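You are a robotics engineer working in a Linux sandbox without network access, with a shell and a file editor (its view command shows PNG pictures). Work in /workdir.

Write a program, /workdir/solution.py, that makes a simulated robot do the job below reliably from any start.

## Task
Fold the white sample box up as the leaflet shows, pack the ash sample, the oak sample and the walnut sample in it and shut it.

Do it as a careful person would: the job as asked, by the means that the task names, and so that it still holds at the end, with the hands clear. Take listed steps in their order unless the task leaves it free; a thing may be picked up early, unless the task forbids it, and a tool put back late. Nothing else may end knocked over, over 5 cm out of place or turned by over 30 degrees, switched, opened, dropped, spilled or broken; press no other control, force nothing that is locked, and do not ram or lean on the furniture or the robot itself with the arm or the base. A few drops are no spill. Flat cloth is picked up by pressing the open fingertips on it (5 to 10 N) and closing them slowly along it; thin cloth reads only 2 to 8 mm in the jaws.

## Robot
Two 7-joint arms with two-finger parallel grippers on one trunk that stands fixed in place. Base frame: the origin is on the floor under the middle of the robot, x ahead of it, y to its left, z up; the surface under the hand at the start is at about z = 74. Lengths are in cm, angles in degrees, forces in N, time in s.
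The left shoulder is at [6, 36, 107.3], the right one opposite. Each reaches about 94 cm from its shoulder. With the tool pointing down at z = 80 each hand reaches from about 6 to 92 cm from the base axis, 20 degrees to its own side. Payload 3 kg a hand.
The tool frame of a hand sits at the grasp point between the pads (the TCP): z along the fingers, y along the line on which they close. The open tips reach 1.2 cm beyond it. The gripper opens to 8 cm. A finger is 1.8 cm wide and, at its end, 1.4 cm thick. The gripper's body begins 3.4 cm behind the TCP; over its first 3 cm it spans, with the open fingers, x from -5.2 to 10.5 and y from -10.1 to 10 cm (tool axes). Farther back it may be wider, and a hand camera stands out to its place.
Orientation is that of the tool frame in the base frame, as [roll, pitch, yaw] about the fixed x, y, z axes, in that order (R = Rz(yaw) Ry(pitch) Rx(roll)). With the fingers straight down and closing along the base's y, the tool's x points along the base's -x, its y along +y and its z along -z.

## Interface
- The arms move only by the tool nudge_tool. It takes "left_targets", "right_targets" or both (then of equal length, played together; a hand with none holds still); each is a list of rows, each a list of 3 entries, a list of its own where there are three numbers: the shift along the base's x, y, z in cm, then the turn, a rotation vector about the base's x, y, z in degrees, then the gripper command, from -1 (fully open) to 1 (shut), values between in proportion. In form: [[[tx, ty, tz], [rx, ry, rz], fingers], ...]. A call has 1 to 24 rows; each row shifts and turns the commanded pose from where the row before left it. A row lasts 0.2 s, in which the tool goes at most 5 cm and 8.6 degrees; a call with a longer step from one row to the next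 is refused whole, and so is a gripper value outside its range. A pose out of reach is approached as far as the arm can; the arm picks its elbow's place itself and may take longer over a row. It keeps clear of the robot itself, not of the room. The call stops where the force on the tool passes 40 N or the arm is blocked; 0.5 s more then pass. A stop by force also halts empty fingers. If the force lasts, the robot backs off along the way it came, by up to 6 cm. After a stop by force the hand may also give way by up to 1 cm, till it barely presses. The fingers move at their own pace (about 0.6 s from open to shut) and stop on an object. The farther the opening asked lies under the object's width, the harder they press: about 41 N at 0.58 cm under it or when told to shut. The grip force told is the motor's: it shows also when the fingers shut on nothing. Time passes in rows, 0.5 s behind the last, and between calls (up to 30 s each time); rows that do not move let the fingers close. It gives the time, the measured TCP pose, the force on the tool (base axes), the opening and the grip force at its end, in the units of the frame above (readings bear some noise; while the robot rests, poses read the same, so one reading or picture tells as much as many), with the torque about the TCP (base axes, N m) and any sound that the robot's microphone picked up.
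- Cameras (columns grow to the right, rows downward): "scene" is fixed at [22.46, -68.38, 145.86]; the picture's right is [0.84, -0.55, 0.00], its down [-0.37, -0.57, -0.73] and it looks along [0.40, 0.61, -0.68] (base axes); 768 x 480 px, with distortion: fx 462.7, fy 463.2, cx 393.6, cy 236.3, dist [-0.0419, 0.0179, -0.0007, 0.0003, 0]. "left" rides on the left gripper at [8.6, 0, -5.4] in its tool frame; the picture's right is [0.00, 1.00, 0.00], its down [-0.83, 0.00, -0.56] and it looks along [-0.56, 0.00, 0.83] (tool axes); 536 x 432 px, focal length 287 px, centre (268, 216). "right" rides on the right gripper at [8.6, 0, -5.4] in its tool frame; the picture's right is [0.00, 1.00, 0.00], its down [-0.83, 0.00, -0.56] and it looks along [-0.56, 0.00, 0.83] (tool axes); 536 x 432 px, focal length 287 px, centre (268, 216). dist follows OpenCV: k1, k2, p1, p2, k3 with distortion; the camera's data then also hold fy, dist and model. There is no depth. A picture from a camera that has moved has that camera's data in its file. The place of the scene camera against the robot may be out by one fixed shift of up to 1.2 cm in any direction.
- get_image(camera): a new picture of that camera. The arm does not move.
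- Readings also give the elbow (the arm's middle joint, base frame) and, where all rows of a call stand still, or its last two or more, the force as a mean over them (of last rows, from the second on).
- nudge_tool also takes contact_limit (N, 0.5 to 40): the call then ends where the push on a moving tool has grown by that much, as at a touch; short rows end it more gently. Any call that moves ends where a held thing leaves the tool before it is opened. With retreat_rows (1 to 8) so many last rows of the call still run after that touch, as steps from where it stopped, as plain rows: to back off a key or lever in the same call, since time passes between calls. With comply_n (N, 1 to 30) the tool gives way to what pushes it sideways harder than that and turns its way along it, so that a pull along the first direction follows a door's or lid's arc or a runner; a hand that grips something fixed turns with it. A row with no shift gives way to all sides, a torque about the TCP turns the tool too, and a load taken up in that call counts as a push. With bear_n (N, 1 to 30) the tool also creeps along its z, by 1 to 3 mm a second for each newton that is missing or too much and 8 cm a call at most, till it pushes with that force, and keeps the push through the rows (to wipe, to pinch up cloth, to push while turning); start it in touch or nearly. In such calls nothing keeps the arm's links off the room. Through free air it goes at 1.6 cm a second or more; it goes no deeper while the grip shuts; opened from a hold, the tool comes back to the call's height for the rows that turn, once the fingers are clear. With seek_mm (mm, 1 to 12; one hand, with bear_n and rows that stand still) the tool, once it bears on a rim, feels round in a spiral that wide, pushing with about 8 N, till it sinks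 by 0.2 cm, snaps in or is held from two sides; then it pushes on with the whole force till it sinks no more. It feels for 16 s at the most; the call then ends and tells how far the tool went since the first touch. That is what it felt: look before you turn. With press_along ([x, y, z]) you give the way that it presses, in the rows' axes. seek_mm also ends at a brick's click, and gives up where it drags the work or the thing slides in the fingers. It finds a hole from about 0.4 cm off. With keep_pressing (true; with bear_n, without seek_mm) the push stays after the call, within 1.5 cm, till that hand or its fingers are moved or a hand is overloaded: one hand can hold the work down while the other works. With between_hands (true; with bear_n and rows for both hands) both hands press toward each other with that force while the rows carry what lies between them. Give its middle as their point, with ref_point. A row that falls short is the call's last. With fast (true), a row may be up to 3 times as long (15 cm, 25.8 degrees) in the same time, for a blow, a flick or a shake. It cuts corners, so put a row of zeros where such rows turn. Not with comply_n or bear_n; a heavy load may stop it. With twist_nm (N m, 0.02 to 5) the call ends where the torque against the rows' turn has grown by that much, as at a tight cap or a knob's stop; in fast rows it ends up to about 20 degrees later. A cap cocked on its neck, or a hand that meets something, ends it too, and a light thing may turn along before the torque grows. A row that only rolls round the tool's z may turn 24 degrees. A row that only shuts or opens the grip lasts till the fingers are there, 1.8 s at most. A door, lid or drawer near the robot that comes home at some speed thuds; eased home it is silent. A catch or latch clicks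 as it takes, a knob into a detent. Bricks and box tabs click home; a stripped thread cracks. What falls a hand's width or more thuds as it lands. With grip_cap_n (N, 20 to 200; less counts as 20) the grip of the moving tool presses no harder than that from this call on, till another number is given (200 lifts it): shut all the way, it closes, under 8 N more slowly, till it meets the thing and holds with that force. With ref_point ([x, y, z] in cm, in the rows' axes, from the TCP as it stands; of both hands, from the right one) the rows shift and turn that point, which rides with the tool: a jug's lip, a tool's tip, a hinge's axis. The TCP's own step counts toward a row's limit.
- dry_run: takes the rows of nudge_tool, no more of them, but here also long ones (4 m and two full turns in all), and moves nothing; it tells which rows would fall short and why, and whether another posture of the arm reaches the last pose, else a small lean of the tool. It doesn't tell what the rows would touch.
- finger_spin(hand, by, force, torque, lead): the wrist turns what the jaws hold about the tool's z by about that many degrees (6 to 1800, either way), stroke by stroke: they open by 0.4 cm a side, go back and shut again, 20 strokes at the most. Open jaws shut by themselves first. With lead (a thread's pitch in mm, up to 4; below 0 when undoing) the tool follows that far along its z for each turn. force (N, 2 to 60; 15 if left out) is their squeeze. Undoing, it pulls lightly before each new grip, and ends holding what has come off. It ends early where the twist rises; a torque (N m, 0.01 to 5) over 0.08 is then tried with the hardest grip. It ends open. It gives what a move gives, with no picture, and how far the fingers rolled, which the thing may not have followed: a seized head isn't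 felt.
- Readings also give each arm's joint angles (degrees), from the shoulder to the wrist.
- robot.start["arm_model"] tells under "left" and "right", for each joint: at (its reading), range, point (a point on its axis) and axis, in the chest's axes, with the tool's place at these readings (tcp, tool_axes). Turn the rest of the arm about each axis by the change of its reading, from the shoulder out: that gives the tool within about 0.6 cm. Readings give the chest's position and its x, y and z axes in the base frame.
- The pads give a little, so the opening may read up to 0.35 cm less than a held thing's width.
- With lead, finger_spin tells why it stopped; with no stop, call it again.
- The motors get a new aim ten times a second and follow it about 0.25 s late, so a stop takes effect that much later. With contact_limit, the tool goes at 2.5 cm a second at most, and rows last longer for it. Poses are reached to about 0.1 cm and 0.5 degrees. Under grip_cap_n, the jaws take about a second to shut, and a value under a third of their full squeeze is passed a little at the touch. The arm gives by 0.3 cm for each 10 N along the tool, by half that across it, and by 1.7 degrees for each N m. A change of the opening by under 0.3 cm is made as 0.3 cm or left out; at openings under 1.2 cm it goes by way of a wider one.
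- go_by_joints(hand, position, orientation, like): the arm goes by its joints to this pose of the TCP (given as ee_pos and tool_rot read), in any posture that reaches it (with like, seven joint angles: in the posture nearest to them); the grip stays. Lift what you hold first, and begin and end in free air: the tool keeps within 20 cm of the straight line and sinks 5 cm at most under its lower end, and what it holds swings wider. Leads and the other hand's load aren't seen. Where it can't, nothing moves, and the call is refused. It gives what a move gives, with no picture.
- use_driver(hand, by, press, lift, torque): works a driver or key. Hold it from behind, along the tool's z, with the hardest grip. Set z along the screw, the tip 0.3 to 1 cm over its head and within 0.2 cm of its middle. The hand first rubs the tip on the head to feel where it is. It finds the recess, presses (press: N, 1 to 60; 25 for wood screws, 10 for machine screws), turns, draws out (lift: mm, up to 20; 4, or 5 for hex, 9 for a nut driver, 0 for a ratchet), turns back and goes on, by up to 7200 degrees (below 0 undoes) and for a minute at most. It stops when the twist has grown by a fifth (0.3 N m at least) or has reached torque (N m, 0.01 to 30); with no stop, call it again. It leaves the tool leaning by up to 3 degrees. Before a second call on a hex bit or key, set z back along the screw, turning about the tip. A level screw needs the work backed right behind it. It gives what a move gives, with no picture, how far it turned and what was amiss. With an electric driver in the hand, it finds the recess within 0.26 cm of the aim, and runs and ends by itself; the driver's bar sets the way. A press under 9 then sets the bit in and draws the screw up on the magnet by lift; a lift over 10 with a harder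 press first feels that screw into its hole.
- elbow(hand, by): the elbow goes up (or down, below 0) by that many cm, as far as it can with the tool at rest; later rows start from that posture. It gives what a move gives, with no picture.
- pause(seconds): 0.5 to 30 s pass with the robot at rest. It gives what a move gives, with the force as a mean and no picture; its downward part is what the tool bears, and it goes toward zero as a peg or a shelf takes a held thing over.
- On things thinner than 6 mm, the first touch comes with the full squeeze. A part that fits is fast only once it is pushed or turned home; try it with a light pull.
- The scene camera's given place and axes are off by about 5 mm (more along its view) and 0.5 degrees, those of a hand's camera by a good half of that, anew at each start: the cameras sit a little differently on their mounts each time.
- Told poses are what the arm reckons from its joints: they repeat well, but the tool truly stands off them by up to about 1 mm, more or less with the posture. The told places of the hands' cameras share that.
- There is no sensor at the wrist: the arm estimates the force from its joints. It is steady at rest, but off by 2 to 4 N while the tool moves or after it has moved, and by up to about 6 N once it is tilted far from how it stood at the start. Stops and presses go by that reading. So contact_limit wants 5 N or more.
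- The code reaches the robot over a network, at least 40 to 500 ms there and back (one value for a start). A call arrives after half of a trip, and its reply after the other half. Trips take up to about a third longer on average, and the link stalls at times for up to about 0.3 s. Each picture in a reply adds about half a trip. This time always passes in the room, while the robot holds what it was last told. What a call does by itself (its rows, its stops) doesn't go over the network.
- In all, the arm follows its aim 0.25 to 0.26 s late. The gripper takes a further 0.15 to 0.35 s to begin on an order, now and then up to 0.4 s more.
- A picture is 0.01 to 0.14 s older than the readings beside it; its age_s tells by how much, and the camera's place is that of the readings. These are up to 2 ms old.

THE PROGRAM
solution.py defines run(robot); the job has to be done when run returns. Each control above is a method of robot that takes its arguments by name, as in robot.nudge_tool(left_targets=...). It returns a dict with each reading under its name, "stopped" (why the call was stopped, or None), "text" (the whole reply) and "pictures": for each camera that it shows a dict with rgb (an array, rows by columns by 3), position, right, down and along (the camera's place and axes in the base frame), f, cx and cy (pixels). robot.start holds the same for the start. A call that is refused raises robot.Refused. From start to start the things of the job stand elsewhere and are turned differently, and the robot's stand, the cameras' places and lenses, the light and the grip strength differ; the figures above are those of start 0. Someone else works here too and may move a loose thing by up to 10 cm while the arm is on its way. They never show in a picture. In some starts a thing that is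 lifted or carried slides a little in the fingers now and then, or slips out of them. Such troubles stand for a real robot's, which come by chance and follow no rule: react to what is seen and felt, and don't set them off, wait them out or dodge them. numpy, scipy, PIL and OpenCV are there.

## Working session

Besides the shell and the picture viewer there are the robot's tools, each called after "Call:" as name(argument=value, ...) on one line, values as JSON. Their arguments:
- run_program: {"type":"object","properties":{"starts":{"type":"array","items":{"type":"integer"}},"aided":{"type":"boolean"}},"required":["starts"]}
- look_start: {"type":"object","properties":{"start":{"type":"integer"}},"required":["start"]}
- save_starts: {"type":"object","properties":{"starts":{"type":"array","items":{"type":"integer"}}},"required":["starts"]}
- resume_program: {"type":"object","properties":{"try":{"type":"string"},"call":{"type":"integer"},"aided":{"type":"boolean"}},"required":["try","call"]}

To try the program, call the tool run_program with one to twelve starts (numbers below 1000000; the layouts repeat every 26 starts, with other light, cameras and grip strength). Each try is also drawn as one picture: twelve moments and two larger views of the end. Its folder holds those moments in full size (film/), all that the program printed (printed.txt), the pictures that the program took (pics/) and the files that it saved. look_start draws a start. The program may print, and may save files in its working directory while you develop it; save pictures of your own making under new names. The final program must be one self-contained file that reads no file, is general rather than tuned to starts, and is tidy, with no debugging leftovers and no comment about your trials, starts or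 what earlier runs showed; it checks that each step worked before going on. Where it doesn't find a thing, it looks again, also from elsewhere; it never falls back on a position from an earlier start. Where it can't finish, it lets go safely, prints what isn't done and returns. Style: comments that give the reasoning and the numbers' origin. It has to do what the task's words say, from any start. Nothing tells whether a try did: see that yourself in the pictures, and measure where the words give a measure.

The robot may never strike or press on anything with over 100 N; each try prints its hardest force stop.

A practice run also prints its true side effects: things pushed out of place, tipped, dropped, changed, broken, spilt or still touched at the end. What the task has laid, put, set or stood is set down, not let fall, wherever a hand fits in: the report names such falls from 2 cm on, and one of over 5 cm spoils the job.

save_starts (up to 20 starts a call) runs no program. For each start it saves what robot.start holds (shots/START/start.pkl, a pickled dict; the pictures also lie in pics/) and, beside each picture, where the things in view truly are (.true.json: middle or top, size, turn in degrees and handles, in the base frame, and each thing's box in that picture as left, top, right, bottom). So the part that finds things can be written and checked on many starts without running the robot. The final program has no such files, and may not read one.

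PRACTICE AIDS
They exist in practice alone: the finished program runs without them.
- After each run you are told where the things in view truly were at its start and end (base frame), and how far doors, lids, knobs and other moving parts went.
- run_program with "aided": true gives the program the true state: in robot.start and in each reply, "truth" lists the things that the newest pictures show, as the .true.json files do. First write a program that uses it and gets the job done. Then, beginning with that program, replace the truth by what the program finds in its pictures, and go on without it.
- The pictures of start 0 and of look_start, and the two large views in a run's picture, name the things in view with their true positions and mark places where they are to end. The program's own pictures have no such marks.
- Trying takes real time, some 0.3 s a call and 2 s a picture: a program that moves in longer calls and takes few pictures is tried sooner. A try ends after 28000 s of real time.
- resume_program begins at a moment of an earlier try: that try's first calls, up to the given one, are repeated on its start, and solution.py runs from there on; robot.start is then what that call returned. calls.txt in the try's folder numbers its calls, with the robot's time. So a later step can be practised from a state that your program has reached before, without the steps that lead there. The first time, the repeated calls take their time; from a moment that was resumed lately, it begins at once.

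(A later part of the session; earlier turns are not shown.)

```bash
cd /workdir && cat src/c_vision.py
```

```text
# ---------------------------------------------------------------------------------------------------------
# Vision: the models' outlines are laid over the hand cameras' pictures
# ---------------------------------------------------------------------------------------------------------

class View:
    """A picture of a hand camera. `mount` corrects the camera's told place: a shift and a turn in its axes."""

    CLEAR_ROWS = 288  # the hand's own fingers show below this row

    def __init__(self, picture, mount):
        self.picture, self.mount = picture, mount
        rgb = cv2.GaussianBlur(np.asarray(picture['rgb'], np.float32), (0, 0), 0.7)
        self.colours = np.log(rgb + 8)  # differences of logarithms don't depend on light or colour cast
        self.told_axes = np.array([picture[axis] for axis in ('right', 'down', 'along')], float).T

    @property
    def eye(self):
        return self.picture['position'] + self.told_axes @ self.mount[:3]

    def project(self, points):
        """The points' pixels, and how many pixels a cm takes there."""
        axes = self.told_axes @ Rotation.from_rotvec(self.mount[3:], degrees=True).as_matrix()
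        seen = (points - self.eye) @ axes
        scale = self.picture['f'] / np.maximum(seen[..., 2], 0.1)
        return seen[..., :2] * scale[..., None] + (self.picture['cx'], self.picture['cy']), scale

    def covers(self, pixels):
        return np.all((pixels > 3) & (pixels < (self.colours.shape[1] - 4, self.CLEAR_ROWS)), -1)

    def colour(self, pixels):
        """Colours at a two-dimensional array of pixels."""
        return cv2.remap(self.colours, pixels.astype(np.float32), None, cv2.INTER_LINEAR, borderMode=cv2.BORDER_REPLICATE)

    def crossings(self, marks):
        """The marks' pixels, the direction across their edges into the face, and the scale."""
        pixels, scale = self.project(marks)
        along, inward = pixels[..., 1, :] - pixels[..., 0, :], pixels[..., 2, :] - pixels[..., 0, :]
        across = along[..., ::-1] * (1, -1) / (norm(along)[..., None] + 1e-9)
        return pixels[..., 0, :], across * np.sign(np.sum(across * inward, -1, keepdims=True)), scale[..., 0]

    def evidence(self, thing, marks, reach):
        """For each mark, from 1 where the thing's edge runs within `reach` cm of it to 0 where none does.

        The mark itself is looked at too, as a thin cut edge may lie between the two spots beside it.
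        """
        pixels, across, scale = self.crossings(marks)
        across = across * np.maximum(reach * scale, 1.5)[..., None]
        inner, outer = pixels + across, pixels - across
        face = self.colour(inner)
        contrast = np.maximum(thing.contrast(face - self.colour(outer)), thing.contrast(face - self.colour(pixels)))
        return np.clip(contrast, -0.5, 1) * (self.covers(inner) & self.covers(outer))

    def in_sight(self, thing):
        """The thing's marks as it stands, and which of them this picture should show."""
        marks = thing.marks(thing.state[None], self.eye)[0]
        return marks, self.covers(self.project(marks[:, 0])[0]) & thing.showing(self.eye)

    def matches(self, thing, reach):
        """The marks that have an edge within `reach` pixels, where that edge is, and the way across it."""
        marks, shown = self.in_sight(thing)
        pixels, across, scale = self.crossings(marks)
        offsets = span(reach + 1.5, 0.25)
        colours = self.colour(pixels[:, None] + offsets[:, None] * across[:, None])
        steps = thing.contrast(colours[:, 12:] - colours[:, :-12])  # over three pixels
        offsets = offsets[6:-6]
        best = np.argmax(steps * (1 - 0.5 * (offsets / reach) ** 2), 1)
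        near = np.abs(offsets - offsets[best, None]) <= 2
        peak = np.max(steps * near, 1, keepdims=True)
        weights = near * np.maximum(steps - 0.7 * peak, 1e-9)
        found = pixels + across * (weights @ offsets / weights.sum(1))[:, None]
        good = np.flatnonzero(shown & (peak[:, 0] > 0.35))
        return good, found[good], across[good]


def scores(views, thing, states, reach, chosen):
    """How well each of the states agrees with the views, at the marks chosen for each view."""
    return np.concatenate([
        sum(view.evidence(thing, thing.marks(part, view.eye, mask), reach).sum(1) for view, mask in zip(views, chosen))
        for part in np.array_split(states, len(states) // 1000 + 1)])


def search(views, thing, shifts, reach, usable=True, every=1):
    """Moves the thing by the best of the shifts. Of those that fit about equally well, the smallest wins."""
    states, chosen = thing.varied(shifts), [thing.showing(view.eye) & usable for view in views]
    chosen = [mask & (np.cumsum(mask) % every == 0) for mask in chosen]
    cost = norm((states - thing.state)[:, :2]) / reach / every
    thing.state = states[np.argmax(scores(views, thing, states, reach, chosen) - cost)]


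def close_in(views, thing, start, usable=True):
    """Searches for the thing's place in ever finer steps; the first step is `start` cm."""
    lever = 20 if isinstance(thing, Box) else 5  # from the middle to the outermost edges
    for step in start / 2.0 ** np.arange(round(math.log2(start / 0.15)) + 1):
        shifts = {'x': span(2 * step, step), 'y': span(2 * step, step), 'turn': span(3, 1) * math.degrees(step / lever)}
        search(views, thing, shifts, step, usable)


def adjust(views, matches, thing, names, mounts=()):
    """Fits the named values of the state, and the cameras' mounts if given, to the edges that were matched.

    Values that the pictures say little about stay where they are, within about 0.5 cm or 3 degrees, and
    the mounts within the 0.3 cm and 0.3 degrees that the task gives for them.
    """
    slots = [thing.NAMES.index(name) for name in names]
    start = np.concatenate([thing.state[slots], *mounts])
    slack = np.r_[[0.5 if name in ('x', 'y') else 3 for name in names], np.full(6 * len(mounts), 0.3)]

    def apply(values):
        for i, mount in enumerate(mounts):
            mount[:] = values[len(slots) + 6 * i:][:6]
        state = thing.state.copy()
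        state[slots] = values[:len(slots)]
        return state

    def misfit(values):
        state, parts = apply(values), [(values - start) / slack]
        for view, (good, found, across) in zip(views, matches):
            pixels = view.project(thing.marks(state[None], view.eye)[0, good, 0])[0]
            parts.append(np.sum((pixels - found) * across, 1) / 0.7)  # edges are found to about 0.7 pixels
        return np.concatenate(parts)

    loss = 'soft_l1' if mounts else 'cauchy'  # the mounts may have several pixels to go
    thing.state = apply(optimize.least_squares(misfit, start, loss=loss, x_scale=slack, max_nfev=15).x)


def refine(views, thing, names):
    for reach in (4, 3):
        adjust(views, [view.matches(thing, reach) for view in views], thing, names)


def findings(views, thing, among=True):
    """For each cm of edge that the views should show, whether they do."""
    found = []
    for view in views:
        marks, shown = view.in_sight(thing)
        found.extend((view.evidence(thing, marks[None], thing.TOLERANCE)[0] > 0.4)[shown & among])
    return np.array(found)


def agreement(views, thing, among=True):
    """The share of the edges in sight that the pictures bear out; 0 if less than 8 cm of them is in sight."""
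    found = findings(views, thing, among)
    return found.mean() if len(found) >= 8 else 0.0


def support(views, thing):
    """What speaks for a state: the edges that are there, less those that should be and aren't."""
    return np.sum(2 * findings(views, thing) - 1)


def find_angles(views, box, ranges):
    """Sets the angles of one or two creases, each within its range.

    All combinations are rated by the cut edges that move with them. Those that do better than their neighbours
    are rated again by the whole box, with what they would hide, and so are the angles that were expected.
    """
    grids = {name: np.arange(*limits, 1.0) - box[name] for name, limits in ranges.items()}
    states = box.varied(grids)
    if 'inner wall' in ranges:  # the wall's top is too narrow to be seen well, and it bends about as much
        states[:, box.NAMES.index('wall top')] = states[:, box.NAMES.index('inner wall')]
    moving = box.CUT & np.isin(box.OWNER, with_riders(ranges))
    rating = scores(views, box, states, 0.15, [moving] * len(views)).reshape([len(grid) for grid in grids.values()])
    peaks = np.flatnonzero(rating == ndimage.maximum_filter(rating, 5))
    best = states[peaks[np.argsort(-rating.flat[peaks])[:40]]]
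    box.state = max([box.state, *best], key=lambda state: support(views, Box(*state)))


def find_box(views, known, bent):
    """The box as the views show it, if they do. It may have been moved, and the creases of the given panels bent."""
    def misfits(box, marks, limit):
        found = findings(views, box, marks)
        return len(found) >= 8 and found.mean() < limit

    # The walls and the lid can't go far beyond square, since they come to lie on the ears and the sides.
    ranges = {name: (-10, 94 if name in ('front wall', 'back wall', 'lid') else 112) for name in bent}
    still, fitting = ~np.isin(Box.OWNER, with_riders(bent)), []
    # The first guess is that all is about as expected. The next ones trust only the unbent panels, and search ever wider.
    for usable, distance in ((True, 0.6), (still, 0.15), (still, 0.6), (still, 15)):
        box = known.copy()
        if distance > 1.2:
            search(views, box, {'x': span(distance, 1.5), 'y': span(distance, 1.5), 'turn': span(40, 4)}, 1.5, usable, every=3)
        close_in(views, box, min(distance, 1.2), usable)
        if ranges:
            find_angles(views, box, ranges)
        # Other panels that stand up may have given way a little.
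        loose = [name for name in PANELS if name not in ranges and box[name] > 15 and misfits(box, Box.OWNER == name, 0.7)]
        for name in loose:
            find_angles(views, box, {name: (box[name] - 16, box[name] + 16)})
        refine(views, box, [*Thing.NAMES, *ranges, *loose] + ['wall top'] * ('inner wall' in ranges))
        share = agreement(views, box)
        if share > 0.6 and not misfits(box, ~still, 0.6):
            fitting.append(box)
            if share > 0.83:  # the other hand may hide a sixth of the edges
                break
    return max(fitting, key=lambda box: support(views, box), default=None)


def find_blank(views):
    """Searches the table within the arms' reach for the flat blank, lying any way round."""
    box = Box(64, -10, 0)
    search(views, box, {'x': span(22, 2), 'y': span(28, 2), 'turn': span(180, 6)}, 2.0, every=5)
    close_in(views, box, 1.2)
    refine(views, box, Thing.NAMES)
    return box


def calibrate(views, box, mounts):
    """Fits the cameras' mounts to views of the flat blank, taken with the hands turned two ways.

    Such views say little about the turn, so that is taken as the mean of what they show one by one.
    """
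    copies = [box.copy() for _ in views]
    for view, copy in zip(views, copies):
        close_in([view], copy, 0.6)
        refine([view], copy, Thing.NAMES)
    box.state = np.mean([copy.state for copy in copies], 0)
    adjust(views, [view.matches(copy, 4) for view, copy in zip(views, copies)], box, ['x', 'y'], mounts)


def samples_in(view, states):
    """The samples that a view shows whole, near any of the states."""
    states = states[view.covers(view.project(Thing.frame(states)[1])[0])]
    if not len(states):
        return []
    rating, found = scores([view], Sample(*states[0]), states, 0.6, [slice(None, None, 3)]), []
    for _ in range(15):
        if rating.max() < 0:
            break
        sample = Sample(*states[np.argmax(rating)])
        rating[norm(states[:, :2] - sample.state[:2]) < 2] = -np.inf
        close_in([view], sample, 0.6)
        refine([view], sample, Thing.NAMES)
        face = sample.point([(x, y, Sample.SIZE[2]) for x in span(4.5, 0.5) for y in span(1, 0.5)])
        colours = view.colour(view.project(face)[0][None])[0]
        # The white label covers about a quarter of the top; even on the pale ash it is bluer by 0.1.
        wood, label = np.percentile(colours[:, 2] - colours[:, 0], (60, 88))
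        sample.fit = agreement([view], sample)
        sample.darkness = np.ptp(np.percentile(colours[:, 2], (25, 88)))  # of the wood against its label
        if sample.fit > 0.8 and label - wood > 0.06 and view.covers(view.project(sample.rim)[0]).all():
            found.append(sample)
    return distinct(found)


def distinct(samples):
    """Of finds that overlap, only the one that fits best."""
    kept = []
    for sample in sorted(samples, key=lambda sample: -sample.fit):
        spine = sample.point(np.outer(span(4, 1), X))
        if all(other.gap(spine).min() > 0.5 for other in kept):
            kept.append(sample)
    return kept


def table_grid(xs, ys):
    return np.stack(np.meshgrid(xs, ys, [TABLE], indexing='ij'), -1)[:, :, 0]


def off_blank(view, box, grid, margin):
    """Which points of a grid on the table the view shows, at least `margin` cells clear of the blank."""
    covered = box.hides(grid.reshape(-1, 3) - 0.1 * Z, view.eye).reshape(grid.shape[:2])
    return view.covers(view.project(grid)[0]) & ~ndimage.maximum_filter(covered, 2 * margin + 1)


def find_table_edge(views, box):
    """The x of the table's front edge, which runs along y: the last long line that the views agree on.

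    Lines on the floor lie far lower, so views from different x don't agree on them.
    """
    xs, lines = np.arange(30, box['x'], 0.2), []
    grid = table_grid(xs, np.arange(-55, 33, 0.4))
    for view in views:
        colours, shown = view.colour(view.project(grid)[0]), off_blank(view, box, grid, 4)
        steps = [(b - a)[both] for a, b, both in zip(colours, colours[2:], shown[:-2] & shown[2:])]
        # The grain of the top gives steps of up to 0.07, its edge 0.2 and more.
        steps = np.array([norm(np.median(step, 0)) if len(step) > 40 else 0 for step in steps])
        lines.append(xs[1:-1][(steps > 0.11) & (steps == ndimage.maximum_filter(steps, 5))])
    agreed = [(a + b) / 2 for a, b in itertools.product(*lines) if abs(a - b) < 1.2]
    return max(agreed, default=None)


def find_obstacles(views, box, edge):
    """Points of the table behind the blank that the leaflet or other grey things cover in all views of them."""
    grid = table_grid(np.arange(edge + 25, 104, 0.4), np.arange(-65, 45, 0.4))
    grey, bare = np.zeros((2, *grid.shape[:2]), bool)
    for view in views:
        colours, shown = view.colour(view.project(grid)[0]), off_blank(view, box, grid, 2)
        blue = colours[..., 2] - colours[..., 0]
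        if shown.any():
            wooden = blue < np.percentile(blue[shown], 15) + 0.3
            grey, bare = grey | shown & ~wooden, bare | shown & wooden
    # Patches under 5 cm across are samples or their labels.
    patches, _ = ndimage.label(grey & ~bare)
    large = np.unique(patches[ndimage.minimum_filter(patches > 0, 12)])
    return grid[np.isin(patches, large)][:, :2]
```

```bash
cd /workdir && cat src/d_motion.py
```

```text
# ---------------------------------------------------------------------------------------------------------
# Motion
# ---------------------------------------------------------------------------------------------------------

TIP = 1.2  # the fingertips reach this far beyond the TCP
FINGER_HALF_WIDTH = 0.9
FINGER_THICKNESS = 1.4
OPEN = 8.0
NARROW = 1.3  # for touching things: fingers that press on each other jolt when they meet the table


class Pose:
    """A tool pose: its place, its turn about the upright, and how far the hand's body leans toward x and y.

    At yaw 0 the fingers close along y and the camera is on the robot's side of the hand.
    """

    def __init__(self, p, yaw=0.0, lean=(0, 0)):
        self.p, self.yaw, self.lean = np.array(p, float), float(yaw), np.array(lean, float)[:2]

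    @property
    def axes(self):
        tilt = Rotation.from_rotvec([-self.lean[1], self.lean[0], 0], degrees=True).as_matrix()
        return tilt @ turning(Z, self.yaw) @ np.diag([-1.0, 1.0, -1.0])

    def __add__(self, shift):
        return Pose(self.p + shift, self.yaw, self.lean)

    def at_height(self, z):
        return Pose((self.p[0], self.p[1], z), self.yaw, self.lean)

    def by(self, part):
        """The pose that puts this part of the hand, given in the tool's frame, where the TCP was."""
        return self + -(self.axes @ part)

    def toward(self, other, share):
        return Pose(self.p + share * (other.p - self.p), self.yaw + share * (other.yaw - self.yaw),
                    self.lean + share * (other.lean - self.lean))


class Hand:
    """One arm. `pose` follows the commanded pose, since the robot takes rows as steps from that."""

    def __init__(self, robot, name):
        self.robot, self.name, self.reply = robot, name, robot.start
        self.side = 1 if name == 'left' else -1
        self.shoulder = vec(6, 36 * self.side, 107.3)
        self.outward = -90 * self.side  # the yaw that turns the camera away from the other hand
        self.mount = np.zeros(6)
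        self.opening, self.clicks = self.width, 0
        self.pose = Pose((0, 0, 0))
        self.take_stock()

    def read(self, what):
        return np.array(self.reply[f'{self.name}_{what}'], float)

    @property
    def width(self):
        return float(self.read('gripper_width'))

    def take_stock(self):
        """Takes the measured pose for the commanded one."""
        axes = Rotation.from_euler('xyz', self.read('tool_rot'), degrees=True).as_matrix()
        up = -axes[:, 2]
        lean = up[:2] * math.degrees(math.atan2(norm(up[:2]), up[2])) / max(norm(up[:2]), 1e-9)
        twist = Pose(up, 0, lean).axes.T @ axes
        yaw = -math.degrees(math.atan2(twist[1, 0], twist[0, 0]))
        self.pose = Pose(self.read('ee_pos'), self.pose.yaw + wrap(yaw - self.pose.yaw), lean)

    def view(self):
        return View(self.robot.get_image(camera=self.name)['pictures'][self.name], self.mount)

    def reaches(self, pose):
        """By the arm's model the wrist lies 20.7 cm up the tool's axis and 8.8 cm off it, and between 21 and
        71.9 cm from the shoulder. The ends of that range are left out, as the elbow moves fast there."""
        up = -pose.axes[:, 2]
        way = self.shoulder - pose.p - 20.7 * up
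        across = norm(way - up * (way @ up)) - 8.8
        return across > 27 and math.hypot(across, way @ up) < 70.8

    def reaching_for(self, point):
        """The poses in reach that set the fingertips down at the point, the most upright first.

        They lean toward the shoulder, with the camera on either side, and stand on the tips' nearer edge.
        """
        way = (point - self.shoulder) * (1, 1, 0)
        way, yaw = way / norm(way), math.degrees(math.atan2(way[1], way[0]))
        for lean, (turn, sign) in itertools.product(range(0, 33, 4), ((0, 1), (2 * self.outward, -1))):
            pose = Pose(point - FINGER_HALF_WIDTH * way, yaw + turn, -lean * way).by((sign * FINGER_HALF_WIDTH, 0, TIP))
            if self.reaches(pose):
                yield pose

    def move(self, *way, step=4.0, opening=None, **options):
        """Goes through the poses in rows of at most `step` cm. Tells whether nothing stopped it."""
        self.opening = self.opening if opening is None else opening
        grip = float(np.clip(1 - 2 * self.opening / OPEN, -1, 1))
        stops = [self.pose]
        for goal in way or [self.pose]:
            start = stops[-1]
            turn = math.hypot(goal.yaw - start.yaw, norm(goal.lean - start.lean))
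            n = max(1, math.ceil(max(norm(goal.p - start.p) / step, turn / 7.5) - 1e-9))
            stops += [start.toward(goal, (i + 1) / n) for i in range(n)]
        rows = [[(b.p - a.p).tolist(), Rotation.from_matrix(b.axes @ a.axes.T).as_rotvec(degrees=True).tolist(), grip]
                for a, b in zip(stops, stops[1:])]
        for i in range(0, len(rows), 24):
            self.reply = self.robot.nudge_tool(**{self.name + '_targets': rows[i:i + 24]}, **options)
            self.clicks += self.reply['text'].partition('heard:')[2].count('click')
            free = not self.reply['stopped'] and 'short by' not in self.reply['text']
            self.pose = stops[min(i + 24, len(rows))]
            if not free:
                break
        if not free or 'bear_n' in options:
            self.take_stock()
        return free

    def press(self, newtons, along, *way, settle=0, **options):
        """Builds up a push during `settle` still rows and keeps it along the way."""
        return self.move(*[self.pose] * settle, *way, bear_n=newtons, press_along=along.tolist(), **options)

    def feel_down(self, pose, beyond):
        """Comes down to a pose and a little beyond. Tells whether it touched something.

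        The force reading errs by up to 4 N in motion, so a touch is twice that.
        """
        return not self.move(pose + -beyond * Z, step=0.2, contact_limit=8)

    def wait(self, seconds):
        self.reply = self.robot.pause(seconds=seconds)

    @property
    def pinches(self):
        """Whether the fingers are shut on card."""
        return self.opening == 0 and 0.1 < self.width < 0.7

    def rise(self, height):
        """Lets go of any card, and goes straight up till the TCP is at least this high over the table."""
        if self.pinches:
            self.move(opening=3.2)
        if self.pose.p[2] < TABLE + height - 0.2:
            self.move(self.pose.at_height(TABLE + height))
            self.take_stock()  # a hand that was pressing had been commanded deeper than it stood

    def swing(self, goal):
        """Goes by the joints into a posture with the elbow out, where the wrist is far from its singular pose.

        The elbow drifts during long straight moves, so each new approach starts from here.
        """
        angles = Rotation.from_matrix(goal.axes).as_euler('xyz', degrees=True)
        like = [-55, 55, 62, 135, -70, 42, 50 + self.side * goal.yaw]
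        try:
            self.reply = self.robot.go_by_joints(hand=self.name, position=goal.p.tolist(),
                                                 orientation=angles.tolist(), like=like)
        except self.robot.Refused:
            return  # nothing has moved, and the straight way is left
        self.pose = goal
        self.take_stock()

    def go(self, goal, opening=None, over=11):
        """Rises to `over` cm above the table, crosses, and comes down gently. Tells whether it got there."""
        above = goal.at_height(max(TABLE + over, goal.p[2]))
        self.rise(above.p[2] - TABLE)
        if norm(above.p - self.pose.p) > 6:
            self.swing(above + vec(0, 4 * self.side, 2))  # a little away from the other hand
        if not self.move(above, opening=opening, step=2.5):
            return False
        return above.p[2] - goal.p[2] < 0.05 or self.move(goal, step=1.0, contact_limit=12)

    def withdraw(self):
        """Waits high up on its own side."""
        self.go(Pose((48, 34 * self.side, TABLE + 28), self.outward / 2))
```

```bash
cd /workdir && sed -n 1,380p src/e_job.py
```

```text
# ---------------------------------------------------------------------------------------------------------
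# The job
# ---------------------------------------------------------------------------------------------------------

class Rim:
    """The free edge of a panel, and the poses in which a finger meets it.

    A flat panel offers nothing to get under. But the pad, pushed hard against the cut edge, takes it along
    by friction as it rises, and a crease that has been bent once keeps a little of the bend.
    """

    def __init__(self, job, hand, crease, out, length, yaw, lean=(0, 0), opening=OPEN):
        self.job, self.hand, self.crease, self.out, self.length = job, hand, vec(*crease, 0), out, length
        self.yaw, self.lean, self.opening = yaw, vec(*lean), opening
        facing = out @ Pose(out, yaw).axes
        if abs(facing[1]) > 0.5:
            # The outer finger's pad does the work. A slight outward tilt keeps the inner finger off the card.
            self.part, self.tilt = vec(0, facing[1] * opening / 2, TIP), 2.5
        else:
            self.part, self.tilt = vec(-facing[0] * FINGER_HALF_WIDTH, 0, TIP), 0.0
        # Only the lower corner of a leaning pad reaches down beside the flat card, so that corner has to lead.
        self.skew = -5 * np.sign(np.cross(Z, vec(*lean, 0)) @ out)

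    def pose(self, offset, tilt):
        lean = turning(Z, self.skew)[:2, :2] @ (self.lean + tilt * self.out[:2])
        return self.job.at(self.crease + offset, self.yaw + self.skew, lean, self.part)

    def beside(self):
        return self.pose(self.out * (self.length + 0.6), self.tilt)

    def meeting(self, angle, off=0.0, tilt=0.0, overlap=0.9):
        """The finger's face meets the edge, `overlap` cm from its tip. Once the panel is steeper, the tip meets that."""
        steep = max(angle, 90 - tilt)
        edge = Z * CARD / 2 + arc(self.out, self.length, angle) + arc(self.out, CARD / 2, angle - 90)
        return self.pose(edge - arc(self.out, overlap, steep) + arc(self.out, off, steep - 90), tilt)

    def touch_down(self, over):
        """Sets the finger on the table beside the edge."""
        if not self.hand.go(self.beside() + 0.9 * Z, self.opening, over):
            raise Blocked
        self.hand.feel_down(self.beside(), 0.5)
        self.hand.move(self.hand.pose + -0.05 * Z)  # the card is only 0.3 cm thick, so every tenth counts

    def prise(self, push, angles, radius=None):
        """Pushes on the edge and rises along its arc. Tells whether the edge still pushed back at the end."""
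        hand, out, radius = self.hand, self.job.box.axes @ self.out, radius or self.length
        idle = hand.read('wrist_force') @ out
        hand.press(push, -out, settle=8)
        for start, end in zip((0, *angles), angles):
            # The push is kept up by creeping, which has to keep pace: under 1 cm a second while the edge is low.
            pace = (0.14 if end <= 30 else 0.25) * (radius / 4.5) ** 0.6
            steps = np.linspace(start, end, math.ceil(radius * math.radians(end - start) / pace) + 1)[1:]
            crease = hand.pose + -arc(out, radius, start)
            hand.press(push, -out, *[crease + arc(out, radius, angle) for angle in steps])
            held = hand.read('wrist_force') @ out - idle > 0.4 * push
            if not held and push > 12:  # gentler pushes are lost in the force reading's error
                break
        return held

    def back_off(self):
        self.hand.move(self.beside().at_height(self.hand.pose.p[2]), step=1.5)

    def break_crease(self):
        """A crease resists most at about 15 degrees. A hard pass beyond that leaves the edge off the table."""
        for over in (11, 0):
            self.touch_down(over)
            held = self.prise(15, (15, 29))
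            self.back_off()
            if held:
                return
        raise Blocked

    def lift(self):
        """Raises the flat panel to about 50 degrees and stays on it."""
        if self.job.box.point(self.crease + self.length * self.out)[0] < self.job.edge - 0.8:
            self.tilt = 10  # the pad can lean in under an edge that overhangs the table
            if not self.hand.go(self.beside() + -0.7 * Z, self.opening):
                raise Blocked
        else:
            self.break_crease()
            self.touch_down(0)
        self.prise(10, (25, 48))

    def meet(self, angle):
        """Sets the finger behind a panel that already stands up."""
        self.tilt = 0.0
        if not self.hand.go(self.meeting(angle, 1.0), self.opening):
            raise Blocked

    def fold(self, start, goal, seconds, tilt=0.0):
        """Pushes the panel over, holds it there, and follows it back.

        A crease springs back to half of the fold, or to 0.6 of it after being held for 12 s.
        """
        way = [self.meeting(start + share * (goal - start), 0, self.tilt + share * (tilt - self.tilt))
               for share in np.linspace(0, 1, 12)]
        if self.hand.move(*way, step=0.7, contact_limit=20) and seconds:
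            self.hand.wait(seconds)
        self.hand.move(*[self.meeting(angle, 0.7, tilt) for angle in np.linspace(goal, 0.5 * goal, 6)], step=1.5)


class Job:
    # The lowest corners of the hand's body and of its camera, in the tool's frame
    HAND = np.array([(x, y, -3.4) for x in (-3.2, 3.2) for y in span(10, 2.5)]
                    + [(-5.2, 0, -4.3), (10.5, -2, -3.6), (10.5, 2, -3.6)])

    def __init__(self, robot):
        self.left, self.right = Hand(robot, 'left'), Hand(robot, 'right')
        self.box = self.edge = self.obstacles = self.work_x = self.work_y = None
        self.samples = []

    def at(self, point, yaw, lean=(0, 0), part=(0, 0, TIP)):
        """The pose that puts a part of the hand, by default the fingertips, at a point of the box's frame."""
        return Pose(self.box.point(point), yaw + self.box['turn'], self.box.axes[:2, :2] @ lean).by(part)

    def achieve(self, what, done, act, check, tries=4):
        """Acts and checks until it's done."""
        for _ in range(tries):
            if done():
                return
            try:
                act()
            except Blocked:
                pass  # something wasn't where it had been seen, which the check will show
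            check()
        if not done():
            raise Stuck(what)

    # ----- Looking ---------------------------------------------------------------------------------------

    def survey(self):
        """Finds the blank, the table's edge and what stands behind the blank."""
        for shift in (0, -3, 4):
            near, far = [], []
            for hand, x in ((self.right, 45.5), (self.left, 41.5)):
                for views, place in ((far, (68, 21, 104)), (near, (x, 21, 108))):
                    hand.go(Pose(vec(1, hand.side, 1) * place + vec(shift, 0, abs(shift))), OPEN)
                    views.append(hand.view())
            self.box = find_blank(near + far)
            self.edge = find_table_edge(near, self.box)
            if self.edge and max(agreement([view], self.box) for view in near + far) > 0.5:
                break
        else:
            raise Stuck('finding the blank and the edge of the table')
        self.obstacles = spatial.KDTree(np.r_[find_obstacles(far, self.box, self.edge), [[200, 0]]])
        # The near side and wing are best lifted where they overhang the table, by 3 and 2 cm. If that
        # would cramp the arms, they lie on it instead, with room for a finger beside them.
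        self.work_x = self.edge + (10.8 if self.edge > 41 else 17.5)
        self.work_y = np.interp(self.work_x, (58, 65), (-4, 0))  # the left hand has to reach across to the lid

    def has_room(self, pose, opening, samples):
        """Whether the hand fits in there. The leaflet leans back by over 0.4 cm for each cm of height."""
        fingers = [(x, sign * (opening / 2 + y), TIP) for x in (-0.9, 0.9) for y in (0, 1.7) for sign in (-1, 1)]
        points = pose.p + np.r_[fingers, self.HAND] @ pose.axes.T
        heights = points[:, 2] - TABLE
        return (heights[len(fingers):].min() > 1.0
                and self.obstacles.query((points - 0.4 * np.outer(heights, X))[:, :2])[0].min() > 1.0
                and all(np.all(sample.gap(points[heights < 2.5]) > 0.4) for sample in samples))

    def fit(self, views, panels=()):
        """Brings the model up to date: its place and the angles of the given panels. Tells whether it fits."""
        box = find_box(views, self.box, panels)
        self.box = box or self.box
        return box is not None

    def look(self, hand, y, *panels, height=19, lean=0):
        """Looks at the box from two places 14 cm apart, with the camera 8.6 cm farther out than `y`.

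        A hand that leans outward sees farther along the box.
        """
        for back, up in ((0, 0), (5, 6), (10, 12)):
            poses = [self.at((x, y + back * hand.side, height + up), hand.outward, (0, lean * hand.side)) for x in (7, -7)]
            first, second = sorted(poses, key=lambda pose: norm(pose.p - hand.pose.p))
            hand.go(first, OPEN)
            views = [hand.view()]
            hand.move(second)
            if self.fit(views + [hand.view()], panels):
                return
        raise Stuck('finding the box again')

    def overlook(self):
        """Finds the flat blank again, from high enough to see all of it."""
        for y in (0, -12):
            self.right.go(Pose(self.box.point((0, -7, 32)) + vec(-9, y, 0)), over=32)
            if self.fit([self.right.view()]):
                return
        raise Stuck('finding the blank again')

    def calibrate(self):
        """Finds how the cameras really sit, from views of the flat blank with the hands turned two ways."""
        for _ in range(3):
            views = []
            for hand, across, along in ((self.right, -12, -25), (self.left, 0, 12)):
                for pose in (self.at((-9, across, 30), 0), self.at((0, along, 22), hand.outward)):
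                    hand.go(pose, OPEN)
                    views.append(hand.view())
                hand.withdraw()
            calibrate(views, self.box, [self.left.mount, self.right.mount])
            if min(agreement([view], self.box) for view in views) > 0.55:
                return
            self.left.mount[:] = self.right.mount[:] = 0
            self.place_blank()  # the views disagree: the blank has been moved meanwhile
        raise Stuck('measuring the blank')

    def find_samples(self, packed=()):
        """Looks from more and more places until it has seen all the samples but those known to be in the box."""
        found = []
        for x, y in ((self.edge + 7.5, 22), (70, 16), (self.edge + 4, 12), (62, 30), (78, 20), (58, 8)):
            if len(packed) + len(found) < 3:
                self.left.go(Pose((x, y, TABLE + 29)), OPEN)
                seen = samples_in(self.left.view(), Sample(self.edge + 29, 12).around(30, 36))
                found = distinct(found + [sample for sample in seen if all(p.gap(sample.centre) > 1 for p in packed)])
        self.samples = [*packed, *found][:3]
        if len(self.samples) < 3:
            raise Stuck('finding the samples')

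    # ----- Making room -----------------------------------------------------------------------------------

    @staticmethod
    def grasp(sample):
        """Across the sample's middle, where it hangs level, with the fingertips 0.5 cm over what it lies on."""
        return Pose(sample.centre + (0.5 + TIP) * Z, wrap(sample['turn'] + 60, 180) - 60)

    def can_grasp(self, sample, others):
        grasp = self.grasp(sample)
        return self.left.reaches(grasp) and self.has_room(grasp, 5.6, others)

    def others(self, sample):
        return [other for other in self.samples if other is not sample]

    def is_parked(self, sample):
        """Clear of the blank's working place and of the finger that lifts its front wall."""
        return sample.rim[:, 1].min() > self.work_y + 23

    def parking_place(self, sample):
        """The free place nearest to the table's edge, just beside where the blank will lie."""
        others = self.others(sample)
        for x in np.arange(self.edge + 6, 82):
            for y, turn in ((29.5, 90), (27, 0)):
                place = Sample(x + (0 if turn else 3.5), self.work_y + y, turn)
                if self.can_grasp(place, others) and all(other.gap(place.rim).min() > 4 for other in others):
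                    return place
        return None

    def pick(self, sample):
        """Takes a sample, after a last look from just above it. Tells whether it's in the hand."""
        hand = self.left
        hand.go(self.grasp(sample) + 12 * Z, 5.6)
        seen = [new for new in samples_in(hand.view(), sample.around(1.6, 1.6))
                if abs(wrap(new['turn'] - sample['turn'], 180)) < 10 and norm(new.centre - sample.centre) < 2.5]
        if not seen:
            return False
        grasp = self.grasp(seen[0])
        grasp.yaw = hand.pose.yaw + wrap(grasp.yaw - hand.pose.yaw, 180)
        hand.move(grasp + 6 * Z)
        if hand.move(grasp, step=0.8, contact_limit=10):
            hand.move(opening=0, grip_cap_n=200)
            if self.holds_sample():
                return True
            hand.move(opening=5.6)
        hand.rise(11)
        return False

    def holds_sample(self):
        return abs(self.left.width - 3.9) < 0.4

    def carry(self, *way):
        """Tells whether the sample is still in the hand at the end of the way."""
        return all(self.left.move(pose, step=2.5) and self.holds_sample() for pose in way)

    def set_down(self, pose):
        """Lowers the sample till it touches, and lets go only if it lies flat there."""
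        hand = self.left
        free = hand.move(pose + 1.0 * Z, step=1.0, contact_limit=10)
        if free and hand.move(pose + -0.15 * Z, step=0.3, contact_limit=6) or hand.pose.p[2] < pose.p[2] + 0.6:
            hand.move(opening=4.5)
            return True
        return False

    def bring(self, sample, goal, over, via=()):
        """Brings a sample to the goal, no higher than it must. If that is in the way, it goes back where it was."""
        hand = self.left
        if self.pick(sample):
            start = hand.pose
            way = [pose.at_height(goal.p[2] + over) for pose in (start, *via, goal)]
            if not (self.carry(*way) and self.set_down(goal)) and self.holds_sample():
                self.carry(hand.pose.at_height(goal.p[2] + over), way[0])
                self.set_down(start)
                hand.move(opening=4.5)
            hand.rise(11)

    def way_out(self, sample):
        """The shortest slide that brings a sample to where it can be taken, even if it lags by a third."""
        others = self.others(sample)
        for length, angle in itertools.product(range(4, 19, 2), (165, 180, 150, 195, 135, 210, 120, 90, 240, 270)):
            way = length * vec(cosd(angle), sind(angle), 0)
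            early, late, end = (Sample(*sample.state[:3] + share * way) for share in (1 / 3, 2 / 3, 1))
            on_table = end['x'] > self.edge + 6 and end['y'] < max(31, sample['y'])
            if (on_table and self.can_grasp(late, others) and self.can_grasp(end, others)
                    and all(other.gap(early.rim).min() > 0.3 for other in others)):
                return way
        return -6 * X  # it will shove another one along

    def drag(self, sample):
        """Slides a sample that can't be taken where it lies, with the fingertips pressed on its top."""
        hand, way = self.left, self.way_out(sample)
        spots = sample.point([(x, 0, Sample.SIZE[2]) for x in (0, 2, -2, 4, -4)])
        poses = [pose for spot in spots for pose in hand.reaching_for(spot)
                 if self.has_room(pose, NARROW, self.others(sample))]
        if not poses:
            raise Stuck('reaching a sample')
        if hand.go(poses[0] + 1.2 * Z, NARROW) and hand.feel_down(poses[0], 0.9):
            hand.press(7, -Z, hand.pose + way, settle=3, step=0.8)
        hand.rise(11)

    def clear_table(self):
        """Sets the samples down beside the place where the box will be folded."""
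        def in_the_way():
            loose = [sample for sample in self.samples if not self.is_parked(sample)]
            return sorted(loose, key=lambda sample: norm(sample.centre - self.left.shoulder))

        def move_one():
            loose = in_the_way()
            free = [sample for sample in loose + self.samples if self.can_grasp(sample, self.others(sample))]
            if not set(loose) & set(free):
                return self.drag(loose[0])
            for sample in free:
                place = self.parking_place(sample)
                if place and (sample in loose or place['x'] < sample['x'] - 3):  # closing up the row makes room
                    return self.bring(sample, self.grasp(place), over=2.8)

        self.right.withdraw()
        self.find_samples()
        self.achieve('making room', lambda: not in_the_way(), move_one, self.find_samples, tries=12)
        self.left.withdraw()

    def misplacement(self, box):
        """How far the blank's two ends are from their working place in x, and its floor in y."""
        ends = box.point([(0, 12, 0), (0, -28, 0)])
        return vec(*(ends[:, 0] - self.work_x), box['y'] - self.work_y)

    def pushes(self, barred):
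        """The ways in which a finger could push the blank: the spot, the hand, its poses and the blank's last place.

        A thin sheet that is pushed off its middle slides and turns; the lever is set against the sheet's
        mean square radius, 210 cm2 about a point 7 cm behind the floor's middle.
        """
        spots = [((x * sign, y), X * sign) for sign in (1, -1)
                 for x, y in ((8.8, 17.5), (14.1, 6), (14.1, -2), (14.0, -7), (13.9, -10), (12.9, -21), (12.9, -25.5))]
        spots += [((x, -34.1), -Y) for x in (-4, 0, 4)] + [((-12, 14.5), Y), ((0, 19.1), Y), ((12, 14.5), Y)]
        for name, out in (spot for spot in spots if spot[0] not in barred):
            spot, box = vec(*name, 0), self.box.copy()
            hand = self.left if box.point(spot)[1] > 0 else self.right
            reach = (box.point(spot) - hand.shoulder) * (1, 1, 0)
            reach /= norm(reach)

            def finger(off):
                """The middle of the two fingertips, whose narrow side is turned toward the shoulder."""
                facing = box.axes @ out
                half = FINGER_HALF_WIDTH * abs(facing @ reach) + (NARROW / 2 + FINGER_THICKNESS) * norm(np.cross(facing, reach))
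                return box.point(spot + out * (half + off))

            start = finger(1.3)
            first = next((pose for pose in hand.reaching_for(start) if self.has_room(pose, NARROW, self.samples)), None)
            # A leaning finger's far edge is off the table, so it can only draw the blank toward the robot.
            if first is None or first.lean.any() and box.axes @ out @ reach < 0.5:
                continue
            way, lever = [first, first + (finger(0) - start)], np.cross(spot + 7 * Y, -out)[2]
            slide = 0.5 / (1 + lever ** 2 / 210)
            for _ in range(30):
                middle = box.point(-7 * Y - slide * out)
                box['turn'] += math.degrees(slide * lever / 210)
                box.state[:2] = (middle + box.axes @ Y * 7)[:2]
                way.append(first + (finger(0) - start))
                if not hand.reaches(way[-1]):
                    break
                yield name, hand, way.copy(), box.copy()
```

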